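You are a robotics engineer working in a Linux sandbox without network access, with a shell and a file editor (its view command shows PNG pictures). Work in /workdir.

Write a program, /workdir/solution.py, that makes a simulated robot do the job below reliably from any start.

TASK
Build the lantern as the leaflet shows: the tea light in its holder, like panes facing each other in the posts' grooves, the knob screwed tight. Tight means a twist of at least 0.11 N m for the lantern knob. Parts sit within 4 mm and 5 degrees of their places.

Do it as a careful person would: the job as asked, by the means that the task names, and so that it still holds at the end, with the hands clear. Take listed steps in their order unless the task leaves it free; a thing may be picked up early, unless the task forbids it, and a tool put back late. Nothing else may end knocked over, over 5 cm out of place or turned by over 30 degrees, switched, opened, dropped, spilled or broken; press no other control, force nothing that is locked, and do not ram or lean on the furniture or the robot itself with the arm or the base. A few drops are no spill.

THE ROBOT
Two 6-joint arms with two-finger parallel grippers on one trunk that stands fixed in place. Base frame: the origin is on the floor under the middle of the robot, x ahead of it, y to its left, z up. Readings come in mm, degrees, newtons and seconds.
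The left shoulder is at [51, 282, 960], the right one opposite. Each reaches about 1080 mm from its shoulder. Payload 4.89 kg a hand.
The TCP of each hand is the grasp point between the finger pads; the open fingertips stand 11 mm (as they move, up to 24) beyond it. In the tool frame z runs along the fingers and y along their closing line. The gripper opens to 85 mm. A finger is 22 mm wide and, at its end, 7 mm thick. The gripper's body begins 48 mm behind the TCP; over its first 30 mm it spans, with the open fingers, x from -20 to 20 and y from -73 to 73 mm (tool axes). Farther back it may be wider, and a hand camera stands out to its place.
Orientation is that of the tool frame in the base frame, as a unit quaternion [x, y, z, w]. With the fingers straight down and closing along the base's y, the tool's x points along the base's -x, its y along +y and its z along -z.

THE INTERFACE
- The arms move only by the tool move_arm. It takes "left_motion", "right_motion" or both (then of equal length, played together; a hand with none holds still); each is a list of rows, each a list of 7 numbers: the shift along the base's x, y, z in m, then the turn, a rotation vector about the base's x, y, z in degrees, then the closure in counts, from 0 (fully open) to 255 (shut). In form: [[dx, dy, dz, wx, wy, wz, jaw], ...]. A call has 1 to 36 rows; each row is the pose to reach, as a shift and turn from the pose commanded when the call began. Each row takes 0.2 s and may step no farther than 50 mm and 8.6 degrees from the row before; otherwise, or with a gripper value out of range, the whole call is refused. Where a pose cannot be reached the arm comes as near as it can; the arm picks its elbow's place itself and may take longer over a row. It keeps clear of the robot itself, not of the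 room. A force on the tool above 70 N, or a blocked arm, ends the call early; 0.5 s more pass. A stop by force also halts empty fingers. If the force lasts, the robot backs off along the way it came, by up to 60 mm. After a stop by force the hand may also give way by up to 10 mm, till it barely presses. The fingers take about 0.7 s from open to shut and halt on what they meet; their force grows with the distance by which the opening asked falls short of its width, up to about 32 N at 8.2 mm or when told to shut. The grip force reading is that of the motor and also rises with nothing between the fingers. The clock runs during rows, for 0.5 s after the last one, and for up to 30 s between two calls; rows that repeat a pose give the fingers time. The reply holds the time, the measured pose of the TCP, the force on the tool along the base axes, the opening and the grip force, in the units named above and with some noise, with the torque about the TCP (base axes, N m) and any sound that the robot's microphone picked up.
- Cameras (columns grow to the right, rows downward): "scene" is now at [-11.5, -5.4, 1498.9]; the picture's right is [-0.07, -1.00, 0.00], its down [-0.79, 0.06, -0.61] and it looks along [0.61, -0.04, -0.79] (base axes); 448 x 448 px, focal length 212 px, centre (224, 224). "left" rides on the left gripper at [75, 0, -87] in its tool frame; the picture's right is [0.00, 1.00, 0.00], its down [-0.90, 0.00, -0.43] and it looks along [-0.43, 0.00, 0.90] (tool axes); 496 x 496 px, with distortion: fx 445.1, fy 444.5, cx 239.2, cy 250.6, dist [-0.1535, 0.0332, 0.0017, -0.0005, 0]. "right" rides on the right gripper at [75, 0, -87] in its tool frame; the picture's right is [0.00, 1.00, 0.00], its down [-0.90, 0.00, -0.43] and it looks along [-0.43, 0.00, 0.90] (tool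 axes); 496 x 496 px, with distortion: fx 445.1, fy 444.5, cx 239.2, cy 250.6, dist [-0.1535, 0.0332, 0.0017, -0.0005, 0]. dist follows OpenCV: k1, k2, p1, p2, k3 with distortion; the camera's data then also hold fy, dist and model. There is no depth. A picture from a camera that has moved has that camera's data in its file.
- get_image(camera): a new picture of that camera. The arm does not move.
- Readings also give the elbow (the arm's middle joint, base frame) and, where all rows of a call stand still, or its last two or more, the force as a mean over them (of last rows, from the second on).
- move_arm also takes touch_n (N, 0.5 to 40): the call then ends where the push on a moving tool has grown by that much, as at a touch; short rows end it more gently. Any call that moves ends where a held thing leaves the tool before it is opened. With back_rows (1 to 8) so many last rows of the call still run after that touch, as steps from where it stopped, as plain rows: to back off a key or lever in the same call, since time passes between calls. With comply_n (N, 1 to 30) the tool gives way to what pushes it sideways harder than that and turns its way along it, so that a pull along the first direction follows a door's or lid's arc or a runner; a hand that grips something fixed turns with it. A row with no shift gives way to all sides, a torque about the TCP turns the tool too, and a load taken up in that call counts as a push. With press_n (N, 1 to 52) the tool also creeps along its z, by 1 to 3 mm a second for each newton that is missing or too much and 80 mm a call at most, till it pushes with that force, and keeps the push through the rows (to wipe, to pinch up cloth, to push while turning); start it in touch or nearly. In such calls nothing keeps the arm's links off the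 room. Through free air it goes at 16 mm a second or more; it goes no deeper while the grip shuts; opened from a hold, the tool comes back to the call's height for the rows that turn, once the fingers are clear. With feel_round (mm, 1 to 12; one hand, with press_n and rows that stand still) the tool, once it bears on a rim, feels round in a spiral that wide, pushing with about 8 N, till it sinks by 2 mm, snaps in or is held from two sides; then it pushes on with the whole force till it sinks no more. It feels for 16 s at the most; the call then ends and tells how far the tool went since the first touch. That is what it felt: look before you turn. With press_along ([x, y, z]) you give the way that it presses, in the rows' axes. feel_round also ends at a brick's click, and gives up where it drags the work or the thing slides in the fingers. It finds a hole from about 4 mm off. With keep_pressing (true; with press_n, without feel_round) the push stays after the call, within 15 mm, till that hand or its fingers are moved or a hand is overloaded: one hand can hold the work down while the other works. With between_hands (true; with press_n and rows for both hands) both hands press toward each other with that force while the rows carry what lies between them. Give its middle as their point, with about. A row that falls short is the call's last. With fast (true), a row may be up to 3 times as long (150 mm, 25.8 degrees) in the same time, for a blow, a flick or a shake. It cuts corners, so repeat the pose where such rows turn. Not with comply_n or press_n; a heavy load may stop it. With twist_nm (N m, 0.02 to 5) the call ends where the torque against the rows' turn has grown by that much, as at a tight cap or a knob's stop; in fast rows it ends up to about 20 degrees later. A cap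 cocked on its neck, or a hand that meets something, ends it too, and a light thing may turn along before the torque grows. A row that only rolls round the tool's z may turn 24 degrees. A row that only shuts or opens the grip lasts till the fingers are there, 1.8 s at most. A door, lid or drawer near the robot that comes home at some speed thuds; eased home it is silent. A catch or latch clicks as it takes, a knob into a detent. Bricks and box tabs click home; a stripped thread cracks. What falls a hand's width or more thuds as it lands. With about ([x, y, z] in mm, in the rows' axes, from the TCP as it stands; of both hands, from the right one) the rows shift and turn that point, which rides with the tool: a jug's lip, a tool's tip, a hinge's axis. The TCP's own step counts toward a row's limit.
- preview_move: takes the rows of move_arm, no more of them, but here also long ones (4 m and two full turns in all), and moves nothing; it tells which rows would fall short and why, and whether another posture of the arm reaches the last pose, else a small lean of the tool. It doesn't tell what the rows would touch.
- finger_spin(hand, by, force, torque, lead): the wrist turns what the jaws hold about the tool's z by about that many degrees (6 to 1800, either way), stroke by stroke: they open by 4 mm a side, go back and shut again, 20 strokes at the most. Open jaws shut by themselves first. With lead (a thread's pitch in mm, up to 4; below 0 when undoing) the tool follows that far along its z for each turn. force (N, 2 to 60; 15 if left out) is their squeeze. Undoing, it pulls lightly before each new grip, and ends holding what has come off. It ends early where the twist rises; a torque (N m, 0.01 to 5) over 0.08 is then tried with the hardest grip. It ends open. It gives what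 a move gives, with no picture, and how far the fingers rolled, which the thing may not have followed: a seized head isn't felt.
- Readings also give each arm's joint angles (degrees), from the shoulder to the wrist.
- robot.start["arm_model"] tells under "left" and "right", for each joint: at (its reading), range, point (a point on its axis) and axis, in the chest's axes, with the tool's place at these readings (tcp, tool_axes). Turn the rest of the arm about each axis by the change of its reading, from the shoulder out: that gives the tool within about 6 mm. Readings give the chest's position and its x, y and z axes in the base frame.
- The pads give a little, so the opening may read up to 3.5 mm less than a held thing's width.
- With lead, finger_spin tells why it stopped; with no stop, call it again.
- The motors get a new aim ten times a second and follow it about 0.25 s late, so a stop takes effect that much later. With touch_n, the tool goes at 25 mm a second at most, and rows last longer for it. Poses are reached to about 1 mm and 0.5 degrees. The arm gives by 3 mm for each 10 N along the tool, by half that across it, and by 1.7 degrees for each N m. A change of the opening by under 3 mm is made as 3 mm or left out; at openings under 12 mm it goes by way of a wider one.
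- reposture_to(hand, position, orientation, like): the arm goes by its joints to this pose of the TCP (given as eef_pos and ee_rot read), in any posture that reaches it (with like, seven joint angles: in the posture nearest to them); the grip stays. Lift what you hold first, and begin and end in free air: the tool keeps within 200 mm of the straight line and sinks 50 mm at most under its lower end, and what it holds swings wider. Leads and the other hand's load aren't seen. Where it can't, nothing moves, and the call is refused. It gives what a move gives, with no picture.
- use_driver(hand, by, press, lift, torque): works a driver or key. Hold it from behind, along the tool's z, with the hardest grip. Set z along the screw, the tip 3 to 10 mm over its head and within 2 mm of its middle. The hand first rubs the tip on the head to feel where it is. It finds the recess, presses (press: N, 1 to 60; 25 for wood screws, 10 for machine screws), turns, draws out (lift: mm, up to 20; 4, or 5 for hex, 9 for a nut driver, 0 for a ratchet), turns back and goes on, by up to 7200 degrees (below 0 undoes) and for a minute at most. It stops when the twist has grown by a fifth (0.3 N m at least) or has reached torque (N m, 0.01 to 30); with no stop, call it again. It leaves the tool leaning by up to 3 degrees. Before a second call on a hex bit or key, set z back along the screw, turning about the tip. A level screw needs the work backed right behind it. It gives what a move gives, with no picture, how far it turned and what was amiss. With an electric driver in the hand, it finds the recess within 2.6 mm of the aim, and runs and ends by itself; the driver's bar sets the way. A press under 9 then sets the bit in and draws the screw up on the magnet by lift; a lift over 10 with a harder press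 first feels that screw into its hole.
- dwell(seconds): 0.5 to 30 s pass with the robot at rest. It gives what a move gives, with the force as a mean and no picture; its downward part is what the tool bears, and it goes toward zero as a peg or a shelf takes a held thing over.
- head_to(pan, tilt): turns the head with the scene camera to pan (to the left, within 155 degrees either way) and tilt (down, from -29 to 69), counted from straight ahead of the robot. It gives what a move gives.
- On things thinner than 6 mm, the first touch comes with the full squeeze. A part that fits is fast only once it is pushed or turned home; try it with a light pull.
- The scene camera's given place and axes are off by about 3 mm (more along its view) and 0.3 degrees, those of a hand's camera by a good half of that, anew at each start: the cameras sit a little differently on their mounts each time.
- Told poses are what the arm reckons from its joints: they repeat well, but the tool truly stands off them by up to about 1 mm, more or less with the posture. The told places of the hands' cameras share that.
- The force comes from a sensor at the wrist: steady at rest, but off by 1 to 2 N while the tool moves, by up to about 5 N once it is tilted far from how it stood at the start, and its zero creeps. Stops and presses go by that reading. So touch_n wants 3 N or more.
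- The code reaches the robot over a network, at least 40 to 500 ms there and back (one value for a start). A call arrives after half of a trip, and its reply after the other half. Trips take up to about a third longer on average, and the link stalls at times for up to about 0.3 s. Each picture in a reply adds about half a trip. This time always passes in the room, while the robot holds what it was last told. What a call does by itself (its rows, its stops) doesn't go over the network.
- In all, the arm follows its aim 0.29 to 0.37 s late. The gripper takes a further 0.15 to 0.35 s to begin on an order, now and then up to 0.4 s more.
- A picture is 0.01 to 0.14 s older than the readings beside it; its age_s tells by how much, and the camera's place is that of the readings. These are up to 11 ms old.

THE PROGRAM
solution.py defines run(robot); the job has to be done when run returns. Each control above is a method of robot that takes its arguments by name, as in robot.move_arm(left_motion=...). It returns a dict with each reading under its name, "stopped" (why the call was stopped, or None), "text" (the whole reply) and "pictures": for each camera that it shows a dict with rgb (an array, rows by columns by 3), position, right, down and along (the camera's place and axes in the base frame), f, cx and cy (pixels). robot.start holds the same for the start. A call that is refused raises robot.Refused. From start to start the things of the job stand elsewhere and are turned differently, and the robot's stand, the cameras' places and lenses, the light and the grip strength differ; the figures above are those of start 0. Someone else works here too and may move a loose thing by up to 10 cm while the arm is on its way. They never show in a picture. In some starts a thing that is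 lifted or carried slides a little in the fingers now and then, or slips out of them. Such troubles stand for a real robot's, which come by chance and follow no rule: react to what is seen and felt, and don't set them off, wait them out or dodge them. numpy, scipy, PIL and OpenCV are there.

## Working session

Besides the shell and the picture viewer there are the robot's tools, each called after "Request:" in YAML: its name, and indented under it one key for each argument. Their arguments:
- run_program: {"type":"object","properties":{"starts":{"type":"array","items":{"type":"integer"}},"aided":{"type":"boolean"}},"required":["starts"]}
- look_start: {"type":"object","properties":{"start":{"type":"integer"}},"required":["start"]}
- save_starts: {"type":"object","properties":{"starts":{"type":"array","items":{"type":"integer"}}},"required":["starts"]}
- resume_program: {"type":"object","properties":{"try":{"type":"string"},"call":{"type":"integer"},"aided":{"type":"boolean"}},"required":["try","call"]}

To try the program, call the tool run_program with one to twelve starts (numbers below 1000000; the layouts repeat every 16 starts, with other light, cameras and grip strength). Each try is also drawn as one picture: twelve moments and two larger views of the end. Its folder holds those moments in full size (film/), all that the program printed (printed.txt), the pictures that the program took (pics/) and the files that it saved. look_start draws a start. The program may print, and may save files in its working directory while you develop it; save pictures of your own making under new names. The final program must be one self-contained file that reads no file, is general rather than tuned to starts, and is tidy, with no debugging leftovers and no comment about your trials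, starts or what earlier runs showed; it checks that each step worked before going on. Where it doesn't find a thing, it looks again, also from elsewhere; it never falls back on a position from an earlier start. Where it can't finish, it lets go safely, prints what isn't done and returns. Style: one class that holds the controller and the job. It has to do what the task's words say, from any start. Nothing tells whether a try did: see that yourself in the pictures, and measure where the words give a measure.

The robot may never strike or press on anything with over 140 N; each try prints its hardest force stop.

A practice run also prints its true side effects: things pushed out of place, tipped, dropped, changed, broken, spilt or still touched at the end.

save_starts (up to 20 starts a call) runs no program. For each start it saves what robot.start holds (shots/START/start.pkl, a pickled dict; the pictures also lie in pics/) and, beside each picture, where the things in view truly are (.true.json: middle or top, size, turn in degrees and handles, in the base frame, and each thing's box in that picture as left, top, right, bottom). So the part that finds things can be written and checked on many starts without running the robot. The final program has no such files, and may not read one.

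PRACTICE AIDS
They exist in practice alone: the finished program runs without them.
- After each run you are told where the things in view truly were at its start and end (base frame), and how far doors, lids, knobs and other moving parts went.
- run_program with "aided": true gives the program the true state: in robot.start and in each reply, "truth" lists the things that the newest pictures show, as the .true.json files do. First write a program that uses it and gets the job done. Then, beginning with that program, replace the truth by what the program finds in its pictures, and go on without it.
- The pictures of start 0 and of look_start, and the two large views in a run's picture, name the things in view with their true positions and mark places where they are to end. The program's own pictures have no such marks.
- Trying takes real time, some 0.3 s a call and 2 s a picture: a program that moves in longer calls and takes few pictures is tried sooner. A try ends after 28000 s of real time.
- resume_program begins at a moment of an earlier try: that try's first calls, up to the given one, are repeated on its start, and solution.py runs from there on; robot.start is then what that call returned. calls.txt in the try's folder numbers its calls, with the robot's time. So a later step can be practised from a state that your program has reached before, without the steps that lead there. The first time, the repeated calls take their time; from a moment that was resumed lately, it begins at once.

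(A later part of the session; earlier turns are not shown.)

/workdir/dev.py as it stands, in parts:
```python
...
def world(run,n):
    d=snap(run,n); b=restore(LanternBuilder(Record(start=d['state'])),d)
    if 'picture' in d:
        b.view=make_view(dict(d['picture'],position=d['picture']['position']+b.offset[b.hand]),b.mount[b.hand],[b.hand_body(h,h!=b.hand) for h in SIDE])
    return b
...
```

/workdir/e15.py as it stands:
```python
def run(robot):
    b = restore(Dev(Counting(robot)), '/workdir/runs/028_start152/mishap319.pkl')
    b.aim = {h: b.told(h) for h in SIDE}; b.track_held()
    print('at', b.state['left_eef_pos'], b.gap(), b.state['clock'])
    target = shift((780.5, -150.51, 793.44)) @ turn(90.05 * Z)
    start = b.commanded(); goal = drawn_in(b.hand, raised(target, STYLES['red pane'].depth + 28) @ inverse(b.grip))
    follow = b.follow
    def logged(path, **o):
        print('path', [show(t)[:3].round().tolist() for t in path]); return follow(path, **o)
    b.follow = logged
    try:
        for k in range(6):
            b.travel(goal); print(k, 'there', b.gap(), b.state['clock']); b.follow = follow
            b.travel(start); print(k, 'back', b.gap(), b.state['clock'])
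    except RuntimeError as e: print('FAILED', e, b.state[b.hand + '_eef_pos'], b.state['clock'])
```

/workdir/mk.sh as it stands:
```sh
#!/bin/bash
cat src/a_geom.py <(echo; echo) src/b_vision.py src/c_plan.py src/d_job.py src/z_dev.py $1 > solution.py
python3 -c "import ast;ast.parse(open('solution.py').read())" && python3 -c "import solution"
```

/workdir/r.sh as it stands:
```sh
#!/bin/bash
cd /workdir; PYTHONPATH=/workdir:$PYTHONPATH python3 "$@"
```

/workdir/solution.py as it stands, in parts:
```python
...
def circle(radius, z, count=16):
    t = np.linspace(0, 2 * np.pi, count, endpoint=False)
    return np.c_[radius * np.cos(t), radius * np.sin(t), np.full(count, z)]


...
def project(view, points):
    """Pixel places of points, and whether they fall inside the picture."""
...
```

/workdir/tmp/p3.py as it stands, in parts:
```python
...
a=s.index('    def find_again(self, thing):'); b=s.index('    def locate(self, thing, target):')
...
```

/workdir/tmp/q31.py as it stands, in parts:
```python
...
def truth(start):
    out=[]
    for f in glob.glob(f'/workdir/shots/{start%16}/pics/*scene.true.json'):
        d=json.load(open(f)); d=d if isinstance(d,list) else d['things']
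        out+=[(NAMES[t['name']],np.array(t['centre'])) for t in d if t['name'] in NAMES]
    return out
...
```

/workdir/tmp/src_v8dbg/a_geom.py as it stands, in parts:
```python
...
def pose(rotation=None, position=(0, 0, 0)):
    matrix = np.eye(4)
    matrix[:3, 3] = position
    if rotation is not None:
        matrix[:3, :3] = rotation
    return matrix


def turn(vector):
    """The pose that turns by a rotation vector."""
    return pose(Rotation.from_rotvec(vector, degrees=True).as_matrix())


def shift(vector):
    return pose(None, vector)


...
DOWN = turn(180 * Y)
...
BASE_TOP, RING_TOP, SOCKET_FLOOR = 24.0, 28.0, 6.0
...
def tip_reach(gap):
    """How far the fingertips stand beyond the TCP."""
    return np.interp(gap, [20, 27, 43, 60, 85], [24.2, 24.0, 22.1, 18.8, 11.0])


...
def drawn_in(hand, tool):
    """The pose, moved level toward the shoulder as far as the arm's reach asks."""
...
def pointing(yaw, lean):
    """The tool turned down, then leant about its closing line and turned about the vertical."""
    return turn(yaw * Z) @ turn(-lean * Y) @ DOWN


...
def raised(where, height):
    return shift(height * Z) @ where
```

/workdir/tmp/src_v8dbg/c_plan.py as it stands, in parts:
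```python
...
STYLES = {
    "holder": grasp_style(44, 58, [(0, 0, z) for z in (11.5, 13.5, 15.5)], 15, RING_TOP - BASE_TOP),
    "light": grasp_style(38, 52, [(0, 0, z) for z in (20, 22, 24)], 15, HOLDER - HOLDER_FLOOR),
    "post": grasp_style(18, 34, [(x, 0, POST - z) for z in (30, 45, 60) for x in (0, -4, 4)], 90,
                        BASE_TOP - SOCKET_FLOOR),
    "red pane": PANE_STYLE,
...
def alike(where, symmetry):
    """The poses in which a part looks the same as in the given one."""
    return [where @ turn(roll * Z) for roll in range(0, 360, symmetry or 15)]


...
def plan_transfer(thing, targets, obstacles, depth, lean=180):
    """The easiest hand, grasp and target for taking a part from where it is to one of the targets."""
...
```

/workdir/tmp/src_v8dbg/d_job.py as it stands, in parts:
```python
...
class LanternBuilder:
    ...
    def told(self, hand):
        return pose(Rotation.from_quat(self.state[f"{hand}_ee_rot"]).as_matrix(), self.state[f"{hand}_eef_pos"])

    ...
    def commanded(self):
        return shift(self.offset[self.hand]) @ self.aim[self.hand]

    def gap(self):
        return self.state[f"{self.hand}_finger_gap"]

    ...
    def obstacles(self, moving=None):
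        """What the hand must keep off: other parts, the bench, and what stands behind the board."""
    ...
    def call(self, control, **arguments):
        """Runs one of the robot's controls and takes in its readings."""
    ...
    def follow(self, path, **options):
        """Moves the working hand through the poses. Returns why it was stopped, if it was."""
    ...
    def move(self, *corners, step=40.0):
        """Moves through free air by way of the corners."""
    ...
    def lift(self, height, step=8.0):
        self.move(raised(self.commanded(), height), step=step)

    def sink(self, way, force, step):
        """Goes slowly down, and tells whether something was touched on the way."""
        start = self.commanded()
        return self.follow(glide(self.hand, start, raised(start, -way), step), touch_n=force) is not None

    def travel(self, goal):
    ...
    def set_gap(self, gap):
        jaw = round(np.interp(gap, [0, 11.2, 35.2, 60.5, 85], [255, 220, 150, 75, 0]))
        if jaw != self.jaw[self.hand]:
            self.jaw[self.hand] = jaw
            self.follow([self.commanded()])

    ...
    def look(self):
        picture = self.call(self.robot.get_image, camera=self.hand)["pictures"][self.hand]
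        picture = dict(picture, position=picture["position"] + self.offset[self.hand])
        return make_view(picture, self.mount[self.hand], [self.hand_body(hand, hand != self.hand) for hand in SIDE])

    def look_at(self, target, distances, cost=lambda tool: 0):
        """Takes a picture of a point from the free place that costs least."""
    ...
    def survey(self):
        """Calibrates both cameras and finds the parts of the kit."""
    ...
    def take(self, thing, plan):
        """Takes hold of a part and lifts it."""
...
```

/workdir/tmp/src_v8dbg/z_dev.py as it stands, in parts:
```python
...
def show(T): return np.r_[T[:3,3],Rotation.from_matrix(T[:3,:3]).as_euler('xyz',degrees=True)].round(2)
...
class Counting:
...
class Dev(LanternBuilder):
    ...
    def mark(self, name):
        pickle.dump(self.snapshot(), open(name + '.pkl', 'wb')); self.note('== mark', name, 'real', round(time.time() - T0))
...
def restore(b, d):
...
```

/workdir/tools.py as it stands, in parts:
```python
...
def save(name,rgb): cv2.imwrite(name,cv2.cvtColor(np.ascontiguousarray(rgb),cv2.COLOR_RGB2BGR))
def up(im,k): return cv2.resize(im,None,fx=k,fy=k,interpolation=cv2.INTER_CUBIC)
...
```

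Request:
resume_program:
  try: "028_start152"
  call: 318

```text
start 152: the program ran to its end; ended at 611 s after 1 calls; force stops 0; side effects: none; picture: runs/033_start152/film.png
truly, at the start (base frame, mm): tea light holder middle [696.0, -102.0, 776.0], turned 121.0 degrees; battery tea light middle [845.0, -285.0, 790.0], turned -90.0 degrees; lantern post middle [755.0, 5.0, 836.0], turned 0.0 degrees; lantern post middle [755.0, 60.0, 836.0], turned -90.0 degrees; lantern post middle [755.0, 115.0, 836.0], turned 180.0 degrees; lantern post middle [755.0, 170.0, 836.0], turned -90.0 degrees; berry pane middle [866.0, 185.0, 821.0], turned -90.0 degrees; blue flower pane middle [866.0, 50.0, 821.0], turned -90.0 degrees; berry pane middle [926.0, 50.0, 821.0], turned -90.0 degrees; blue flower pane middle [926.0, 185.0, 821.0], turned -90.0 degrees; lantern top frame middle [757.0, -405.0, 777.0], turned -90.0 degrees; lantern roof middle [990.0, -401.0, 803.0], turned -78.0 degrees; lantern knob middle [932.0, -77.0, 783.0], turned -180.0 degrees; 34 mm flat brush middle [878.0, 552.0, 774.0], turned -155.0 degrees; lantern base middle [830.0, -150.0, 783.0], turned -90.0 degrees
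truly, at the end (base frame, mm): battery tea light middle [829.0, -151.0, 817.0], turned -91.0 degrees; lantern post middle [780.0, -201.0, 842.0], turned 0.0 degrees; lantern post middle [780.0, -100.0, 842.0], turned -90.0 degrees; lantern post middle [880.0, -200.0, 842.0], turned 89.0 degrees; lantern post middle [880.0, -100.0, 842.0], turned -180.0 degrees; berry pane middle [790.0, 37.0, 787.0], turned -90.0 degrees; blue flower pane middle [830.0, -200.0, 845.0], turned -180.0 degrees; berry pane middle [926.0, 50.0, 821.0], turned -90.0 degrees; blue flower pane middle [829.0, -100.0, 845.0], turned -1.0 degrees; lantern top frame middle [757.0, -405.0, 777.0], turned -90.0 degrees; lantern roof middle [990.0, -401.0, 803.0], turned -78.0 degrees; lantern knob middle [695.0, -103.0, 783.0], turned -179.0 degrees; lantern base middle [830.0, -150.0, 783.0], turned -90.0 degrees; lantern work board middle [835.0, -150.0, 775.0], turned -90.0 degrees; lantern leaflet middle [1146.0, -24.0, 893.0], turned -92.0 degrees
truly, parts that move: drying box door turns from 0 (shut) to 110 (open) degrees: 0 at the start, 0 to 0 on the way, 0 at the end
at [864.4, 191.0, 902.3] 2.8 607.8
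path [[866.0, 192.0, 935.0], [866.0, 192.0, 969.0], [866.0, 192.0, 1003.0], [866.0, 192.0, 1036.0], [856.0, 154.0, 1036.0], [847.0, 117.0, 1036.0], [837.0, 80.0, 1036.0], [828.0, 43.0, 1036.0], [818.0, 6.0, 1036.0], [809.0, -32.0, 1036.0], [799.0, -69.0, 1036.0], [790.0, -106.0, 1036.0], [780.0, -143.0, 1036.0], [780.0, -143.0, 1036.0]]
FAILED a part slipped out of the fingers [802.7, -52.4, 1037.1] 610.9
```

```bash
cd /workdir; sed -i "s/STYLES\['red pane'\].depth + 28/STYLES['red pane'].depth + 78/" e15.py; ./mk.sh e15.py
```

```text
(no output)
```

Request:
resume_program:
  try: "028_start152"
  call: 318

```text
start 152: the program ran to its end; ended at 642 s after 9 calls; force stops 0; side effects: none; picture: runs/034_start152/film.png
truly, at the start (base frame, mm): tea light holder middle [696.0, -102.0, 776.0], turned 121.0 degrees; battery tea light middle [845.0, -285.0, 790.0], turned -90.0 degrees; lantern post middle [755.0, 5.0, 836.0], turned 0.0 degrees; lantern post middle [755.0, 60.0, 836.0], turned -90.0 degrees; lantern post middle [755.0, 115.0, 836.0], turned 180.0 degrees; lantern post middle [755.0, 170.0, 836.0], turned -90.0 degrees; berry pane middle [866.0, 185.0, 821.0], turned -90.0 degrees; blue flower pane middle [866.0, 50.0, 821.0], turned -90.0 degrees; berry pane middle [926.0, 50.0, 821.0], turned -90.0 degrees; blue flower pane middle [926.0, 185.0, 821.0], turned -90.0 degrees; lantern top frame middle [757.0, -405.0, 777.0], turned -90.0 degrees; lantern roof middle [990.0, -401.0, 803.0], turned -78.0 degrees; lantern knob middle [932.0, -77.0, 783.0], turned -180.0 degrees; 34 mm flat brush middle [878.0, 552.0, 774.0], turned -155.0 degrees; lantern base middle [830.0, -150.0, 783.0], turned -90.0 degrees
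truly, at the end (base frame, mm): battery tea light middle [829.0, -151.0, 817.0], turned -91.0 degrees; lantern post middle [780.0, -201.0, 842.0], turned 0.0 degrees; lantern post middle [780.0, -100.0, 842.0], turned -90.0 degrees; lantern post middle [880.0, -200.0, 842.0], turned 89.0 degrees; lantern post middle [880.0, -100.0, 842.0], turned -180.0 degrees; berry pane middle [796.0, 57.0, 786.0], turned -92.0 degrees; blue flower pane middle [830.0, -200.0, 845.0], turned -180.0 degrees; berry pane middle [926.0, 50.0, 821.0], turned -90.0 degrees; blue flower pane middle [829.0, -100.0, 845.0], turned -1.0 degrees; lantern top frame middle [757.0, -405.0, 777.0], turned -90.0 degrees; lantern roof middle [990.0, -401.0, 803.0], turned -78.0 degrees; lantern knob middle [695.0, -103.0, 783.0], turned -179.0 degrees; lantern base middle [830.0, -150.0, 783.0], turned -90.0 degrees; lantern work board middle [835.0, -150.0, 775.0], turned -90.0 degrees; lantern leaflet middle [1146.0, -24.0, 893.0], turned -92.0 degrees
at [864.4, 191.0, 902.3] 2.8 607.8
path [[866.0, 192.0, 938.0], [866.0, 192.0, 975.0], [866.0, 192.0, 1012.0], [866.0, 192.0, 1049.0], [866.0, 192.0, 1086.0], [856.0, 155.0, 1086.0], [845.0, 118.0, 1086.0], [835.0, 82.0, 1086.0], [825.0, 45.0, 1086.0], [815.0, 8.0, 1086.0], [805.0, -28.0, 1086.0], [795.0, -65.0, 1086.0], [785.0, -102.0, 1086.0], [774.0, -138.0, 1086.0], [774.0, -138.0, 1086.0]]
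0 there 2.8 611.7
0 back 2.8 615.5
1 there 2.8 619.4
1 back 2.8 623.2
2 there 2.8 627.0
2 back 2.8 630.9
3 there 2.8 634.7
3 back 2.8 638.6
FAILED a part slipped out of the fingers [803.1, -30.5, 1087.3] 641.8
```

```bash
cd /workdir; cat > e16.py <<'EOF'
def run(robot):
    b = Dev(Counting(robot)); b.survey()
    pane = min((t for t in b.kit if t.kind == 'red pane'), key=lambda t: t.pose[0, 3])
    target = b.base.pose @ shift((-50, 0, BASE_TOP)) @ turn(90 * Z)
    plan = plan_transfer(pane, alike(target, 180), b.obstacles(pane), STYLES[pane.kind].depth)
    print(plan.hand, show(pane.pose @ plan.grasp))
    k = -1; way = 'take'
    try:
        b.take(pane, plan); start = b.commanded(); t0 = b.state['clock']
        goal = drawn_in(b.hand, raised(plan.target, plan.depth + 28) @ inverse(b.grip))
        home = raised(start, 40)
        for k in range(20):
            way = 'there'; b.travel(goal)
            if k % 5 == 0: b.look()
            way = 'back'; b.move(raised(home, goal[2, 3] - home[2, 3]), home)
        print('no slip', b.gap(), b.state['clock'] - t0)
    except RuntimeError as e: print('FAILED', k, way, e, b.state[b.hand + '_eef_pos'], b.state['clock'], b.state['stopped'])
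EOF
./mk.sh e16.py
```

```text
(no output)
```

Request:
run_program:
  starts: [24,152,168,184,104,120]

```text
start 24: the program ran to its end; ended at 265 s after 93 calls; force stops 0; side effects: none; picture: runs/035_start24/film.png
truly, at the start (base frame, mm): tea light holder middle [696.0, -102.0, 776.0], turned 121.0 degrees; battery tea light middle [845.0, -285.0, 790.0], turned -90.0 degrees; lantern post middle [755.0, 5.0, 836.0], turned 0.0 degrees; lantern post middle [755.0, 60.0, 836.0], turned -90.0 degrees; lantern post middle [755.0, 115.0, 836.0], turned 180.0 degrees; lantern post middle [755.0, 170.0, 836.0], turned -90.0 degrees; berry pane middle [866.0, 185.0, 821.0], turned -90.0 degrees; blue flower pane middle [866.0, 50.0, 821.0], turned -90.0 degrees; berry pane middle [926.0, 50.0, 821.0], turned -90.0 degrees; blue flower pane middle [926.0, 185.0, 821.0], turned -90.0 degrees; lantern top frame middle [757.0, -405.0, 777.0], turned -90.0 degrees; lantern roof middle [990.0, -401.0, 803.0], turned -78.0 degrees; lantern knob middle [932.0, -77.0, 783.0], turned -180.0 degrees; lantern base middle [830.0, -150.0, 783.0], turned -90.0 degrees; lantern work board middle [835.0, -150.0, 775.0], turned -90.0 degrees
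truly, at the end (base frame, mm): tea light holder middle [696.0, -102.0, 776.0], turned 121.0 degrees; battery tea light middle [845.0, -285.0, 790.0], turned -90.0 degrees; lantern post middle [755.0, 5.0, 836.0], turned 0.0 degrees; lantern post middle [755.0, 60.0, 836.0], turned -90.0 degrees; lantern post middle [755.0, 115.0, 836.0], turned 180.0 degrees; lantern post middle [755.0, 170.0, 836.0], turned -90.0 degrees; berry pane middle [821.0, 7.0, 796.0], turned -90.0 degrees; blue flower pane middle [868.0, 50.0, 821.0], turned -90.0 degrees; berry pane middle [926.0, 50.0, 821.0], turned -90.0 degrees; blue flower pane middle [926.0, 185.0, 821.0], turned -90.0 degrees; lantern top frame middle [757.0, -405.0, 777.0], turned -90.0 degrees; lantern roof middle [990.0, -401.0, 803.0], turned -78.0 degrees; lantern base middle [830.0, -150.0, 783.0], turned -90.0 degrees; lantern work board middle [835.0, -150.0, 775.0], turned -90.0 degrees; lantern leaflet middle [1146.0, -24.0, 893.0], turned -92.0 degrees
truly, parts that move: drying box door turns from 0 (shut) to 110 (open) degrees: 0 at the start, 0 to 0 on the way, 0 at the end
left [ 867.51  194.02  865.13 -178.32   32.1    90.91]
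FAILED 14 there a part slipped out of the fingers [804.8, -40.4, 1035.7] 264.7 stopped in row 10 (left hand): the held thing left the tool; the commanded pose is now the measured one

start 152: the program ran to its end; ended at 183 s after 71 calls; force stops 0; side effects: none; picture: runs/035_start152/film.png
truly, at the start (base frame, mm): tea light holder middle [696.0, -102.0, 776.0], turned 121.0 degrees; battery tea light middle [845.0, -285.0, 790.0], turned -90.0 degrees; lantern post middle [755.0, 5.0, 836.0], turned 0.0 degrees; lantern post middle [755.0, 60.0, 836.0], turned -90.0 degrees; lantern post middle [755.0, 115.0, 836.0], turned 180.0 degrees; lantern post middle [755.0, 170.0, 836.0], turned -90.0 degrees; berry pane middle [866.0, 185.0, 821.0], turned -90.0 degrees; blue flower pane middle [866.0, 50.0, 821.0], turned -90.0 degrees; berry pane middle [926.0, 50.0, 821.0], turned -90.0 degrees; blue flower pane middle [926.0, 185.0, 821.0], turned -90.0 degrees; lantern top frame middle [757.0, -405.0, 777.0], turned -90.0 degrees; lantern roof middle [990.0, -401.0, 803.0], turned -78.0 degrees; lantern knob middle [932.0, -77.0, 783.0], turned -180.0 degrees; 34 mm flat brush middle [878.0, 552.0, 774.0], turned -155.0 degrees; lantern base middle [830.0, -150.0, 783.0], turned -90.0 degrees
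truly, at the end (base frame, mm): tea light holder middle [696.0, -102.0, 776.0], turned 121.0 degrees; battery tea light middle [845.0, -285.0, 790.0], turned -90.0 degrees; lantern post middle [750.0, 6.0, 837.0], turned 0.0 degrees; lantern post middle [755.0, 60.0, 836.0], turned -90.0 degrees; lantern post middle [755.0, 115.0, 836.0], turned 180.0 degrees; lantern post middle [755.0, 170.0, 836.0], turned -90.0 degrees; berry pane middle [805.0, -10.0, 798.0], turned -89.0 degrees; blue flower pane middle [866.0, 50.0, 821.0], turned -90.0 degrees; berry pane middle [926.0, 50.0, 821.0], turned -90.0 degrees; blue flower pane middle [926.0, 185.0, 821.0], turned -90.0 degrees; lantern top frame middle [757.0, -405.0, 777.0], turned -90.0 degrees; lantern roof middle [990.0, -401.0, 803.0], turned -78.0 degrees; lantern base middle [830.0, -150.0, 783.0], turned -90.0 degrees; lantern work board middle [835.0, -150.0, 775.0], turned -90.0 degrees; lantern leaflet middle [1146.0, -24.0, 893.0], turned -92.0 degrees
truly, parts that move: drying box door turns from 0 (shut) to 110 (open) degrees: 0 at the start, 0 to 0 on the way, 0 at the end
left [ 868.    194.17  865.8  -178.56   31.87   90.73]
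FAILED 4 there a part slipped out of the fingers [790.8, -93.4, 1035.6] 182.5 stopped in row 11 (left hand): the held thing left the tool; the commanded pose is now the measured one

start 168: the program ran to its end; ended at 160 s after 65 calls; force stops 0; side effects: none; picture: runs/035_start168/film.png
truly, at the start (base frame, mm): tea light holder middle [696.0, -102.0, 776.0], turned 121.0 degrees; battery tea light middle [845.0, -285.0, 790.0], turned -90.0 degrees; lantern post middle [755.0, 5.0, 836.0], turned 0.0 degrees; lantern post middle [755.0, 60.0, 836.0], turned -90.0 degrees; lantern post middle [755.0, 115.0, 836.0], turned 180.0 degrees; lantern post middle [755.0, 170.0, 836.0], turned -90.0 degrees; berry pane middle [866.0, 185.0, 821.0], turned -90.0 degrees; blue flower pane middle [866.0, 50.0, 821.0], turned -90.0 degrees; berry pane middle [926.0, 50.0, 821.0], turned -90.0 degrees; blue flower pane middle [926.0, 185.0, 821.0], turned -90.0 degrees; lantern top frame middle [757.0, -405.0, 777.0], turned -90.0 degrees; lantern roof middle [990.0, -401.0, 803.0], turned -78.0 degrees; lantern knob middle [932.0, -77.0, 783.0], turned -180.0 degrees; 34 mm flat brush middle [878.0, 552.0, 774.0], turned -155.0 degrees; lantern base middle [830.0, -150.0, 783.0], turned -90.0 degrees
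truly, at the end (base frame, mm): tea light holder middle [696.0, -102.0, 776.0], turned 121.0 degrees; battery tea light middle [845.0, -285.0, 790.0], turned -90.0 degrees; lantern post middle [755.0, 5.0, 836.0], turned 0.0 degrees; lantern post middle [751.0, 60.0, 837.0], turned -90.0 degrees; lantern post middle [751.0, 119.0, 837.0], turned -180.0 degrees; lantern post middle [755.0, 170.0, 836.0], turned -90.0 degrees; berry pane middle [790.0, 88.0, 812.0], turned 90.0 degrees; blue flower pane middle [866.0, 50.0, 821.0], turned -90.0 degrees; berry pane middle [926.0, 50.0, 821.0], turned -90.0 degrees; blue flower pane middle [926.0, 185.0, 821.0], turned -90.0 degrees; lantern top frame middle [757.0, -405.0, 777.0], turned -90.0 degrees; lantern roof middle [990.0, -401.0, 803.0], turned -78.0 degrees; lantern base middle [830.0, -150.0, 783.0], turned -90.0 degrees; lantern work board middle [835.0, -150.0, 775.0], turned -90.0 degrees; lantern leaflet middle [1146.0, -24.0, 893.0], turned -92.0 degrees
truly, parts that move: drying box door turns from 0 (shut) to 110 (open) degrees: 0 at the start, 0 to 0 on the way, 0 at the end
left [ 867.26  192.06  866.52 -178.46   24.09   90.7 ]
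FAILED 1 there a part slipped out of the fingers [781.6, -134.0, 1036.7] 160.1 stopped in row 12 (left hand): the held thing left the tool; the commanded pose is now the measured one

start 184: the program ran to its end; ended at 299 s after 105 calls; force stops 0; side effects: lantern pane0 is still touched; picture: runs/035_start184/film.png
truly, at the start (base frame, mm): tea light holder middle [696.0, -102.0, 776.0], turned 121.0 degrees; battery tea light middle [845.0, -285.0, 790.0], turned -90.0 degrees; lantern post middle [755.0, 5.0, 836.0], turned 0.0 degrees; lantern post middle [755.0, 60.0, 836.0], turned -90.0 degrees; lantern post middle [755.0, 115.0, 836.0], turned 180.0 degrees; lantern post middle [755.0, 170.0, 836.0], turned -90.0 degrees; berry pane middle [866.0, 185.0, 821.0], turned -90.0 degrees; blue flower pane middle [866.0, 50.0, 821.0], turned -90.0 degrees; berry pane middle [926.0, 50.0, 821.0], turned -90.0 degrees; blue flower pane middle [926.0, 185.0, 821.0], turned -90.0 degrees; lantern top frame middle [757.0, -405.0, 777.0], turned -90.0 degrees; lantern roof middle [990.0, -401.0, 803.0], turned -78.0 degrees; lantern knob middle [932.0, -77.0, 783.0], turned -180.0 degrees; lantern base middle [830.0, -150.0, 783.0], turned -90.0 degrees; lantern work board middle [835.0, -150.0, 775.0], turned -90.0 degrees
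truly, at the end (base frame, mm): tea light holder middle [696.0, -102.0, 776.0], turned 121.0 degrees; battery tea light middle [845.0, -285.0, 790.0], turned -90.0 degrees; lantern post middle [755.0, 5.0, 836.0], turned 0.0 degrees; lantern post middle [755.0, 60.0, 836.0], turned -90.0 degrees; lantern post middle [755.0, 115.0, 836.0], turned 180.0 degrees; lantern post middle [755.0, 170.0, 836.0], turned -90.0 degrees; berry pane middle [866.0, 185.0, 896.0], turned -90.0 degrees; blue flower pane middle [866.0, 50.0, 821.0], turned -90.0 degrees; berry pane middle [926.0, 50.0, 821.0], turned -90.0 degrees; blue flower pane middle [926.0, 185.0, 821.0], turned -90.0 degrees; lantern top frame middle [757.0, -405.0, 777.0], turned -90.0 degrees; lantern roof middle [990.0, -401.0, 803.0], turned -78.0 degrees; glue bowl middle [1120.0, 365.0, 780.0], turned -90.0 degrees; lantern work board middle [835.0, -150.0, 775.0], turned -90.0 degrees; lantern leaflet middle [1146.0, -24.0, 893.0], turned -92.0 degrees; lantern base middle [830.0, -150.0, 783.0], turned -90.0 degrees
truly, parts that move: drying box door turns from 0 (shut) to 110 (open) degrees: 0 at the start, 0 to 0 on the way, 0 at the end
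left [ 868.76  195.22  865.48 -178.24   32.21   90.75]
no slip 2.7 137.6

start 104: the program ran to its end; ended at 154 s after 62 calls; force stops 0; side effects: none; picture: runs/035_start104/film.png
truly, at the start (base frame, mm): tea light holder middle [696.0, -102.0, 776.0], turned 121.0 degrees; battery tea light middle [845.0, -285.0, 790.0], turned -90.0 degrees; lantern post middle [755.0, 5.0, 836.0], turned 0.0 degrees; lantern post middle [755.0, 60.0, 836.0], turned -90.0 degrees; lantern post middle [755.0, 115.0, 836.0], turned 180.0 degrees; lantern post middle [755.0, 170.0, 836.0], turned -90.0 degrees; berry pane middle [866.0, 185.0, 821.0], turned -90.0 degrees; blue flower pane middle [866.0, 50.0, 821.0], turned -90.0 degrees; berry pane middle [926.0, 50.0, 821.0], turned -90.0 degrees; blue flower pane middle [926.0, 185.0, 821.0], turned -90.0 degrees; lantern top frame middle [757.0, -405.0, 777.0], turned -90.0 degrees; lantern roof middle [990.0, -401.0, 803.0], turned -78.0 degrees; lantern knob middle [932.0, -77.0, 783.0], turned -180.0 degrees; lantern base middle [830.0, -150.0, 783.0], turned -90.0 degrees; lantern work board middle [835.0, -150.0, 775.0], turned -90.0 degrees
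truly, at the end (base frame, mm): tea light holder middle [696.0, -102.0, 776.0], turned 121.0 degrees; battery tea light middle [845.0, -285.0, 790.0], turned -90.0 degrees; lantern post middle [750.0, 5.0, 837.0], turned 0.0 degrees; lantern post middle [751.0, 60.0, 837.0], turned -90.0 degrees; lantern post middle [755.0, 115.0, 836.0], turned 180.0 degrees; lantern post middle [755.0, 170.0, 836.0], turned -90.0 degrees; berry pane middle [805.0, 22.0, 798.0], turned -90.0 degrees; blue flower pane middle [866.0, 50.0, 821.0], turned -90.0 degrees; berry pane middle [926.0, 50.0, 821.0], turned -90.0 degrees; blue flower pane middle [926.0, 185.0, 821.0], turned -90.0 degrees; lantern top frame middle [757.0, -405.0, 777.0], turned -90.0 degrees; lantern roof middle [990.0, -401.0, 803.0], turned -78.0 degrees; lantern base middle [830.0, -150.0, 783.0], turned -90.0 degrees; lantern work board middle [835.0, -150.0, 775.0], turned -90.0 degrees; lantern leaflet middle [1146.0, -24.0, 893.0], turned -92.0 degrees
truly, parts that move: drying box door turns from 0 (shut) to 110 (open) degrees: 0 at the start, 0 to 0 on the way, 0 at the end
left [ 867.03  191.75  866.56 -178.18   24.04   90.65]
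FAILED 0 there a part slipped out of the fingers [799.4, -57.4, 1035.8] 153.9 stopped in row 11 (left hand): the held thing left the tool; the commanded pose is now the measured one

start 120: the program ran to its end; ended at 293 s after 105 calls; force stops 0; side effects: lantern pane0 is still touched; picture: runs/035_start120/film.png
truly, at the start (base frame, mm): tea light holder middle [696.0, -102.0, 776.0], turned 121.0 degrees; battery tea light middle [845.0, -285.0, 790.0], turned -90.0 degrees; lantern post middle [755.0, 5.0, 836.0], turned 0.0 degrees; lantern post middle [755.0, 60.0, 836.0], turned -90.0 degrees; lantern post middle [755.0, 115.0, 836.0], turned 180.0 degrees; lantern post middle [755.0, 170.0, 836.0], turned -90.0 degrees; berry pane middle [866.0, 185.0, 821.0], turned -90.0 degrees; blue flower pane middle [866.0, 50.0, 821.0], turned -90.0 degrees; berry pane middle [926.0, 50.0, 821.0], turned -90.0 degrees; blue flower pane middle [926.0, 185.0, 821.0], turned -90.0 degrees; lantern top frame middle [757.0, -405.0, 777.0], turned -90.0 degrees; lantern roof middle [990.0, -401.0, 803.0], turned -78.0 degrees; lantern knob middle [932.0, -77.0, 783.0], turned -180.0 degrees; lantern base middle [830.0, -150.0, 783.0], turned -90.0 degrees; lantern work board middle [835.0, -150.0, 775.0], turned -90.0 degrees
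truly, at the end (base frame, mm): tea light holder middle [696.0, -102.0, 776.0], turned 121.0 degrees; battery tea light middle [845.0, -285.0, 790.0], turned -90.0 degrees; lantern post middle [755.0, 5.0, 836.0], turned 0.0 degrees; lantern post middle [755.0, 60.0, 836.0], turned -90.0 degrees; lantern post middle [755.0, 115.0, 836.0], turned 180.0 degrees; lantern post middle [755.0, 170.0, 836.0], turned -90.0 degrees; berry pane middle [865.0, 184.0, 896.0], turned -90.0 degrees; blue flower pane middle [866.0, 50.0, 821.0], turned -90.0 degrees; berry pane middle [926.0, 50.0, 821.0], turned -90.0 degrees; blue flower pane middle [926.0, 185.0, 821.0], turned -90.0 degrees; lantern top frame middle [757.0, -405.0, 777.0], turned -90.0 degrees; lantern roof middle [990.0, -401.0, 803.0], turned -78.0 degrees; lantern work board middle [835.0, -150.0, 775.0], turned -90.0 degrees; glue bowl middle [1120.0, 365.0, 780.0], turned -90.0 degrees; lantern leaflet middle [1146.0, -24.0, 893.0], turned -92.0 degrees; lantern base middle [830.0, -150.0, 783.0], turned -90.0 degrees
truly, parts that move: drying box door turns from 0 (shut) to 110 (open) degrees: 0 at the start, 0 to 0 on the way, 0 at the end
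left [ 867.04  191.89  866.28 -178.85   24.02   90.5 ]
no slip 2.7 135.5
```

```bash
cd /workdir; sed -i 's/for k in range(20)/for k in range(90)/; s/k % 5 == 0/k % 30 == 0/' e16.py; sed -i "s/t0 = b.state\['clock'\]/t0 = b.state['clock']; print('force', b.state[b.hand + '_gripper_force'])/" e16.py; ./mk.sh e16.py
```

```text
(no output)
```

Request:
run_program:
  starts: [184,120,72,40]

```text
start 184: the program ran to its end; ended at 771 s after 244 calls; force stops 0; side effects: lantern pane0 is still touched; picture: runs/036_start184/film.png
truly, at the start (base frame, mm): tea light holder middle [696.0, -102.0, 776.0], turned 121.0 degrees; battery tea light middle [845.0, -285.0, 790.0], turned -90.0 degrees; lantern post middle [755.0, 5.0, 836.0], turned 0.0 degrees; lantern post middle [755.0, 60.0, 836.0], turned -90.0 degrees; lantern post middle [755.0, 115.0, 836.0], turned 180.0 degrees; lantern post middle [755.0, 170.0, 836.0], turned -90.0 degrees; berry pane middle [866.0, 185.0, 821.0], turned -90.0 degrees; blue flower pane middle [866.0, 50.0, 821.0], turned -90.0 degrees; berry pane middle [926.0, 50.0, 821.0], turned -90.0 degrees; blue flower pane middle [926.0, 185.0, 821.0], turned -90.0 degrees; lantern top frame middle [757.0, -405.0, 777.0], turned -90.0 degrees; lantern roof middle [990.0, -401.0, 803.0], turned -78.0 degrees; lantern knob middle [932.0, -77.0, 783.0], turned -180.0 degrees; lantern base middle [830.0, -150.0, 783.0], turned -90.0 degrees; lantern work board middle [835.0, -150.0, 775.0], turned -90.0 degrees
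truly, at the end (base frame, mm): tea light holder middle [696.0, -102.0, 776.0], turned 121.0 degrees; battery tea light middle [845.0, -285.0, 790.0], turned -90.0 degrees; lantern post middle [755.0, 5.0, 836.0], turned 0.0 degrees; lantern post middle [755.0, 60.0, 836.0], turned -90.0 degrees; lantern post middle [755.0, 115.0, 836.0], turned 180.0 degrees; lantern post middle [755.0, 170.0, 836.0], turned -90.0 degrees; berry pane middle [866.0, 185.0, 895.0], turned -90.0 degrees; blue flower pane middle [866.0, 50.0, 821.0], turned -90.0 degrees; berry pane middle [926.0, 50.0, 821.0], turned -90.0 degrees; blue flower pane middle [926.0, 185.0, 821.0], turned -90.0 degrees; lantern top frame middle [757.0, -405.0, 777.0], turned -90.0 degrees; lantern roof middle [990.0, -401.0, 803.0], turned -78.0 degrees; glue bowl middle [1120.0, 365.0, 780.0], turned -90.0 degrees; lantern work board middle [835.0, -150.0, 775.0], turned -90.0 degrees; lantern leaflet middle [1146.0, -24.0, 893.0], turned -92.0 degrees; lantern base middle [830.0, -150.0, 783.0], turned -90.0 degrees
truly, parts that move: drying box door turns from 0 (shut) to 110 (open) degrees: 0 at the start, 0 to 0 on the way, 0 at the end
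left [ 869.03  195.04  865.07 -178.71   32.19   90.58]
force 15.5
no slip 2.7 610.2

start 120: the program ran to its end; ended at 768 s after 244 calls; force stops 0; side effects: lantern pane0 is still touched; picture: runs/036_start120/film.png
truly, at the start (base frame, mm): tea light holder middle [696.0, -102.0, 776.0], turned 121.0 degrees; battery tea light middle [845.0, -285.0, 790.0], turned -90.0 degrees; lantern post middle [755.0, 5.0, 836.0], turned 0.0 degrees; lantern post middle [755.0, 60.0, 836.0], turned -90.0 degrees; lantern post middle [755.0, 115.0, 836.0], turned 180.0 degrees; lantern post middle [755.0, 170.0, 836.0], turned -90.0 degrees; berry pane middle [866.0, 185.0, 821.0], turned -90.0 degrees; blue flower pane middle [866.0, 50.0, 821.0], turned -90.0 degrees; berry pane middle [926.0, 50.0, 821.0], turned -90.0 degrees; blue flower pane middle [926.0, 185.0, 821.0], turned -90.0 degrees; lantern top frame middle [757.0, -405.0, 777.0], turned -90.0 degrees; lantern roof middle [990.0, -401.0, 803.0], turned -78.0 degrees; lantern knob middle [932.0, -77.0, 783.0], turned -180.0 degrees; lantern base middle [830.0, -150.0, 783.0], turned -90.0 degrees; lantern work board middle [835.0, -150.0, 775.0], turned -90.0 degrees
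truly, at the end (base frame, mm): tea light holder middle [696.0, -102.0, 776.0], turned 121.0 degrees; battery tea light middle [845.0, -285.0, 790.0], turned -90.0 degrees; lantern post middle [755.0, 5.0, 836.0], turned 0.0 degrees; lantern post middle [755.0, 60.0, 836.0], turned -90.0 degrees; lantern post middle [755.0, 115.0, 836.0], turned 180.0 degrees; lantern post middle [755.0, 170.0, 836.0], turned -90.0 degrees; berry pane middle [865.0, 185.0, 895.0], turned -90.0 degrees; blue flower pane middle [866.0, 50.0, 821.0], turned -90.0 degrees; berry pane middle [926.0, 50.0, 821.0], turned -90.0 degrees; blue flower pane middle [926.0, 185.0, 821.0], turned -90.0 degrees; lantern top frame middle [757.0, -405.0, 777.0], turned -90.0 degrees; lantern roof middle [990.0, -401.0, 803.0], turned -78.0 degrees; lantern work board middle [835.0, -150.0, 775.0], turned -90.0 degrees; glue bowl middle [1120.0, 365.0, 780.0], turned -90.0 degrees; lantern leaflet middle [1146.0, -24.0, 893.0], turned -92.0 degrees; lantern base middle [830.0, -150.0, 783.0], turned -90.0 degrees
truly, parts that move: drying box door turns from 0 (shut) to 110 (open) degrees: 0 at the start, 0 to 0 on the way, 0 at the end
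left [ 867.11  192.04  866.37 -178.61   24.02   90.54]
force 30.2
no slip 2.7 609.5

start 72: the program ran to its end; ended at 747 s after 244 calls; force stops 0; side effects: lantern pane0 is still touched; picture: runs/036_start72/film.png
truly, at the start (base frame, mm): tea light holder middle [696.0, -102.0, 776.0], turned 121.0 degrees; battery tea light middle [845.0, -285.0, 790.0], turned -90.0 degrees; lantern post middle [755.0, 5.0, 836.0], turned 0.0 degrees; lantern post middle [755.0, 60.0, 836.0], turned -90.0 degrees; lantern post middle [755.0, 115.0, 836.0], turned 180.0 degrees; lantern post middle [755.0, 170.0, 836.0], turned -90.0 degrees; berry pane middle [866.0, 185.0, 821.0], turned -90.0 degrees; blue flower pane middle [866.0, 50.0, 821.0], turned -90.0 degrees; berry pane middle [926.0, 50.0, 821.0], turned -90.0 degrees; blue flower pane middle [926.0, 185.0, 821.0], turned -90.0 degrees; lantern top frame middle [757.0, -405.0, 777.0], turned -90.0 degrees; lantern roof middle [990.0, -401.0, 803.0], turned -78.0 degrees; lantern knob middle [932.0, -77.0, 783.0], turned -180.0 degrees; lantern base middle [830.0, -150.0, 783.0], turned -90.0 degrees; lantern work board middle [835.0, -150.0, 775.0], turned -90.0 degrees
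truly, at the end (base frame, mm): tea light holder middle [696.0, -102.0, 776.0], turned 121.0 degrees; battery tea light middle [845.0, -285.0, 790.0], turned -90.0 degrees; lantern post middle [755.0, 5.0, 836.0], turned 0.0 degrees; lantern post middle [755.0, 60.0, 836.0], turned -90.0 degrees; lantern post middle [755.0, 115.0, 836.0], turned 180.0 degrees; lantern post middle [755.0, 170.0, 836.0], turned -90.0 degrees; berry pane middle [865.0, 185.0, 895.0], turned -90.0 degrees; blue flower pane middle [866.0, 50.0, 821.0], turned -90.0 degrees; berry pane middle [926.0, 50.0, 821.0], turned -90.0 degrees; blue flower pane middle [926.0, 185.0, 821.0], turned -90.0 degrees; lantern top frame middle [757.0, -405.0, 777.0], turned -90.0 degrees; lantern roof middle [990.0, -401.0, 803.0], turned -78.0 degrees; lantern work board middle [835.0, -150.0, 775.0], turned -90.0 degrees; glue bowl middle [1120.0, 365.0, 780.0], turned -90.0 degrees; lantern leaflet middle [1146.0, -24.0, 893.0], turned -92.0 degrees; lantern base middle [830.0, -150.0, 783.0], turned -90.0 degrees
truly, parts that move: drying box door turns from 0 (shut) to 110 (open) degrees: 0 at the start, 0 to 0 on the way, 0 at the end
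left [ 867.96  192.63  866.03 -177.75   24.23   90.7 ]
force 31.4
no slip 2.9 596.8000000000001

start 40: the program ran to its end; ended at 780 s after 244 calls; force stops 0; side effects: lantern pane0 is still touched; picture: runs/036_start40/film.png
truly, at the start (base frame, mm): tea light holder middle [696.0, -102.0, 776.0], turned 121.0 degrees; battery tea light middle [845.0, -285.0, 790.0], turned -90.0 degrees; lantern post middle [755.0, 5.0, 836.0], turned 0.0 degrees; lantern post middle [755.0, 60.0, 836.0], turned -90.0 degrees; lantern post middle [755.0, 115.0, 836.0], turned 180.0 degrees; lantern post middle [755.0, 170.0, 836.0], turned -90.0 degrees; berry pane middle [866.0, 185.0, 821.0], turned -90.0 degrees; blue flower pane middle [866.0, 50.0, 821.0], turned -90.0 degrees; berry pane middle [926.0, 50.0, 821.0], turned -90.0 degrees; blue flower pane middle [926.0, 185.0, 821.0], turned -90.0 degrees; lantern top frame middle [757.0, -405.0, 777.0], turned -90.0 degrees; lantern roof middle [990.0, -401.0, 803.0], turned -78.0 degrees; lantern knob middle [932.0, -77.0, 783.0], turned -180.0 degrees; lantern base middle [830.0, -150.0, 783.0], turned -90.0 degrees; lantern work board middle [835.0, -150.0, 775.0], turned -90.0 degrees
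truly, at the end (base frame, mm): tea light holder middle [696.0, -102.0, 776.0], turned 121.0 degrees; battery tea light middle [845.0, -285.0, 790.0], turned -90.0 degrees; lantern post middle [755.0, 5.0, 836.0], turned 0.0 degrees; lantern post middle [755.0, 60.0, 836.0], turned -90.0 degrees; lantern post middle [755.0, 115.0, 836.0], turned 180.0 degrees; lantern post middle [755.0, 170.0, 836.0], turned -90.0 degrees; berry pane middle [865.0, 185.0, 895.0], turned -90.0 degrees; blue flower pane middle [866.0, 50.0, 821.0], turned -90.0 degrees; berry pane middle [926.0, 50.0, 821.0], turned -90.0 degrees; blue flower pane middle [926.0, 185.0, 821.0], turned -90.0 degrees; lantern top frame middle [757.0, -405.0, 777.0], turned -90.0 degrees; lantern roof middle [990.0, -401.0, 803.0], turned -78.0 degrees; paint cup middle [1120.0, 250.0, 790.0], turned -90.0 degrees; lantern work board middle [835.0, -150.0, 775.0], turned -90.0 degrees; glue bowl middle [1120.0, 365.0, 780.0], turned -90.0 degrees; lantern leaflet middle [1146.0, -24.0, 893.0], turned -92.0 degrees
truly, parts that move: drying box door turns from 0 (shut) to 110 (open) degrees: 0 at the start, 0 to 0 on the way, 0 at the end
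left [ 869.02  192.72  867.37 -177.92   24.1    90.73]
force 21.1
no slip 2.7 620.5
```

```bash
cd /workdir; cp tmp/final_v1.py solution.py; cat > tmp/q38.py <<'EOF'
from dev import *
for L in (0,1,4,8,13):
    for t in truth(L):
        if t['name'] in ('lantern work board','lantern base','lantern leaflet'): print(L,t['name'],t['centre'],t['size'],t['yaw'])
print(truth(0)[6])
# front edge of the table from a parked-hand picture
b=world('030_start16',19); print(show(b.base.pose))
im=up(b.view.image.astype(np.uint8),2)
for x in range(480,620,20):
    for y in range(-100,420,20):
        p,ok=project(b.view,np.array([x,y,760.]))
        if ok: cv2.circle(im,(int(p[0]*2),int(p[1]*2)),2,(255,0,0) if x!=540 else (0,0,255),-1)
save('tmp/a.png',np.ascontiguousarray(im[::-1,::-1]))
EOF
./r.sh tmp/q38.py
```

```text
0 lantern base [730.0, -100.0, 783.0] [132.0, 132.0, 28.0] -90.0
0 lantern work board [735.0, -100.0, 775.0] [840.0, 330.0, 31.0] -90.0
1 lantern base [830.0, -200.0, 783.0] [132.0, 132.0, 28.0] -90.0
1 lantern work board [835.0, -200.0, 775.0] [840.0, 330.0, 31.0] -90.0
4 lantern base [680.0, 0.0, 783.0] [132.0, 132.0, 28.0] -90.0
4 lantern work board [685.0, 0.0, 775.0] [840.0, 330.0, 31.0] -90.0
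8 lantern base [830.0, -150.0, 783.0] [132.0, 132.0, 28.0] -90.0
8 lantern work board [835.0, -150.0, 775.0] [840.0, 330.0, 31.0] -90.0
13 lantern base [780.0, 0.0, 783.0] [132.0, 132.0, 28.0] -90.0
13 lantern work board [785.0, 0.0, 775.0] [840.0, 330.0, 31.0] -90.0
{'name': 'berry pane', 'centre': [766.0, 235.0, 821.0], 'size': [90.0, 3.0, 105.0], 'yaw': -90.0, 'tilt': 1, 'foot_top_z': [769.0, 874.0], 'box': [148, 175, 171, 191]}
[730.1  -98.81 768.95  -0.06   0.08  -0.05]
```

View /workdir/tmp/a.png

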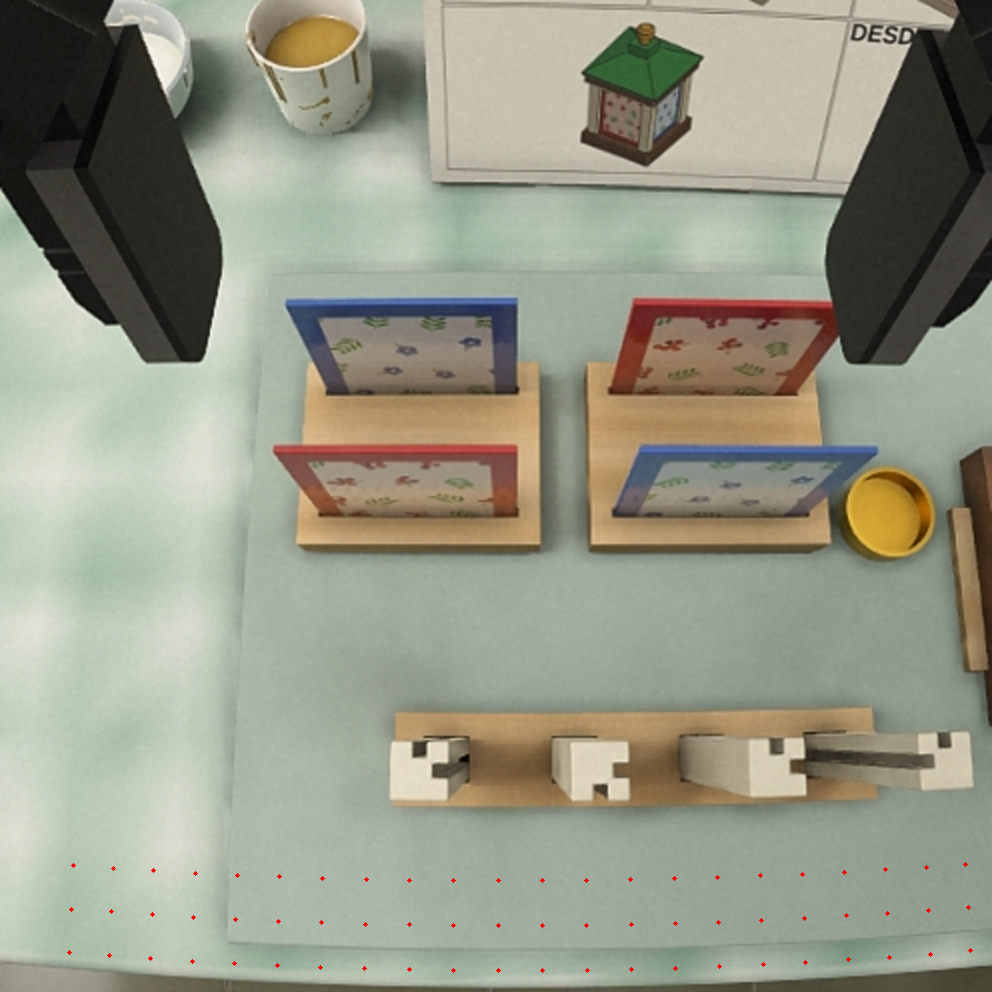

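```bash
cd /workdir; cat > e17.py <<'EOF'
def run(robot):
    b = Dev(Counting(robot)); b.survey()
    pane = min((t for t in b.kit if t.kind == 'red pane'), key=lambda t: t.pose[0, 3])
    target = shift((720, 430, 762)) @ turn(90 * Z)
    plan = plan_transfer(pane, [raised(target, 20)], b.obstacles(pane), 0)
    b.take(pane, plan)
    b.travel(raised(target, 60) @ inverse(b.grip))
    b.move(raised(target, 3) @ turn(-35 * X) @ inverse(b.grip), step=15.0)
    b.held = None; b.set_gap(40)
    b.move(b.commanded() @ shift(-60 * Z), step=10.0); b.lift(100, step=30.)
    b.look_at(np.array([670, 430, 760.]), [330]); b.mark('flat')
    print([t for t in b.state.get('truth', []) if 'berry' in t['name']])
EOF
./mk.sh e17.py
```

```text
(no output)
```

Request:
run_program:
  starts: [0]
  aided: true

```text
start 0: the program ran to its end; ended at 186 s after 68 calls; force stops 0; side effects: none; picture: runs/037_start0/film.png
truly, at the start (base frame, mm): tea light holder middle [766.0, 12.0, 776.0], turned -65.0 degrees; battery tea light middle [745.0, -235.0, 790.0], turned -90.0 degrees; lantern post middle [655.0, 55.0, 836.0], turned 0.0 degrees; lantern post middle [655.0, 110.0, 836.0], turned -90.0 degrees; lantern post middle [655.0, 165.0, 836.0], turned 180.0 degrees; lantern post middle [655.0, 220.0, 836.0], turned -90.0 degrees; berry pane middle [766.0, 235.0, 821.0], turned -90.0 degrees; blue flower pane middle [766.0, 100.0, 821.0], turned -90.0 degrees; berry pane middle [826.0, 100.0, 821.0], turned -90.0 degrees; blue flower pane middle [826.0, 235.0, 821.0], turned -90.0 degrees; lantern top frame middle [657.0, -355.0, 777.0], turned -90.0 degrees; lantern roof middle [906.0, -303.0, 802.0], turned -30.0 degrees; lantern knob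 middle [851.0, -164.0, 783.0], turned -115.0 degrees; lantern base middle [730.0, -100.0, 783.0], turned -90.0 degrees; lantern work board middle [735.0, -100.0, 775.0], turned -90.0 degrees
truly, at the end (base frame, mm): tea light holder middle [766.0, 12.0, 776.0], turned -65.0 degrees; battery tea light middle [745.0, -235.0, 790.0], turned -90.0 degrees; lantern post middle [655.0, 55.0, 836.0], turned 0.0 degrees; lantern post middle [655.0, 110.0, 836.0], turned -90.0 degrees; lantern post middle [655.0, 165.0, 836.0], turned 180.0 degrees; lantern post middle [655.0, 220.0, 836.0], turned -90.0 degrees; berry pane middle [672.0, 430.0, 761.0], turned -90.0 degrees; blue flower pane middle [766.0, 100.0, 821.0], turned -90.0 degrees; berry pane middle [826.0, 100.0, 821.0], turned -90.0 degrees; blue flower pane middle [826.0, 235.0, 821.0], turned -90.0 degrees; lantern top frame middle [657.0, -355.0, 777.0], turned -90.0 degrees; lantern roof middle [906.0, -303.0, 802.0], turned -30.0 degrees; lantern knob middle [851.0, -164.0, 783.0], turned -115.0 degrees; 34 mm flat brush middle [778.0, 602.0, 774.0], turned -155.0 degrees; glue bowl middle [1020.0, 415.0, 780.0], turned -90.0 degrees; berry print dish middle [748.0, 799.0, 781.0], turned -90.0 degrees
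truly, parts that move: drying box door turns from 0 (shut) to 110 (open) degrees: 0 at the start, 0 to 0 on the way, 0 at the end
[{'name': 'berry pane', 'centre': [672.0, 430.0, 761.0], 'size': [90.0, 3.0, 105.0], 'yaw': -90.0, 'tilt': 90, 'foot_top_z': [760.0, 763.0]}, {'name': 'berry pane', 'centre': [826.0, 100.0, 821.0], 'size': [90.0, 3.0, 105.0], 'yaw': -90.0, 'tilt': 1, 'foot_top_z': [769.0, 874.0]}, {'name': 'berry print dish', 'centre': [748.0, 799.0, 781.0], 'size': [323.0, 157.0, 26.0], 'yaw': -90.0, 'tilt': 0, 'foot_top_z': [768.0, 794.0]}]
```

```bash
cd /workdir; cat > e18.py <<'EOF'
def run(robot):
    b = restore(Dev(Counting(robot)), '/workdir/runs/037_start0/flat.pkl')
    def tell(tag): print(tag, b.gap(), b.state['left_gripper_force'], b.state['left_eef_pos'], b.state['left_ft_force'], [(t['centre'], t['yaw'], t['tilt']) for t in b.state.get('truth', []) if t['name'] == 'berry pane'][:1])
    b.set_gap(60)
    spot = shift((620, 540, 760 + 19 + 10)) @ DOWN
    b.travel(spot); b.sink(20, 6, 1.0); tell('touch')
    r = b.call(b.robot.move_arm, left_motion=[[0, 0, 0, 0, 0, 0, b.jaw['left']]] * 6, press_n=10); tell('press'); b.aim['left'] = b.told('left')
    r = b.call(b.robot.move_arm, left_motion=[[0.001 * k, 0, 0, 0, 0, 0, b.jaw['left']] for k in range(1, 15)], press_n=10); tell('drag'); print(r['text'][:700]); b.aim['left'] = b.told('left')
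    b.lift(30); b.set_gap(76)
    corner = np.array([672 - 52.5, 430 - 45, 760]); d = np.array([1, 1, 0]) / np.sqrt(2)
    tool = shift(corner + 23 * d + (tip_reach(76) + 10) * Z) @ pointing(45, 0)
    b.travel(tool); b.sink(20, 4, 1.0); tell('touch'); b.lift(3.0); b.look(); tell('ready')
    for g in (70, 66, 62):
        b.set_gap(g); b.follow([b.commanded()] * 3); b.look(); tell(f'gap {g}')
    b.lift(20, step=4.); b.look(); tell('lift')
    b.lift(80, step=8.); b.look(); tell('lift')
EOF
./mk.sh e18.py
```

```text
(no output)
```

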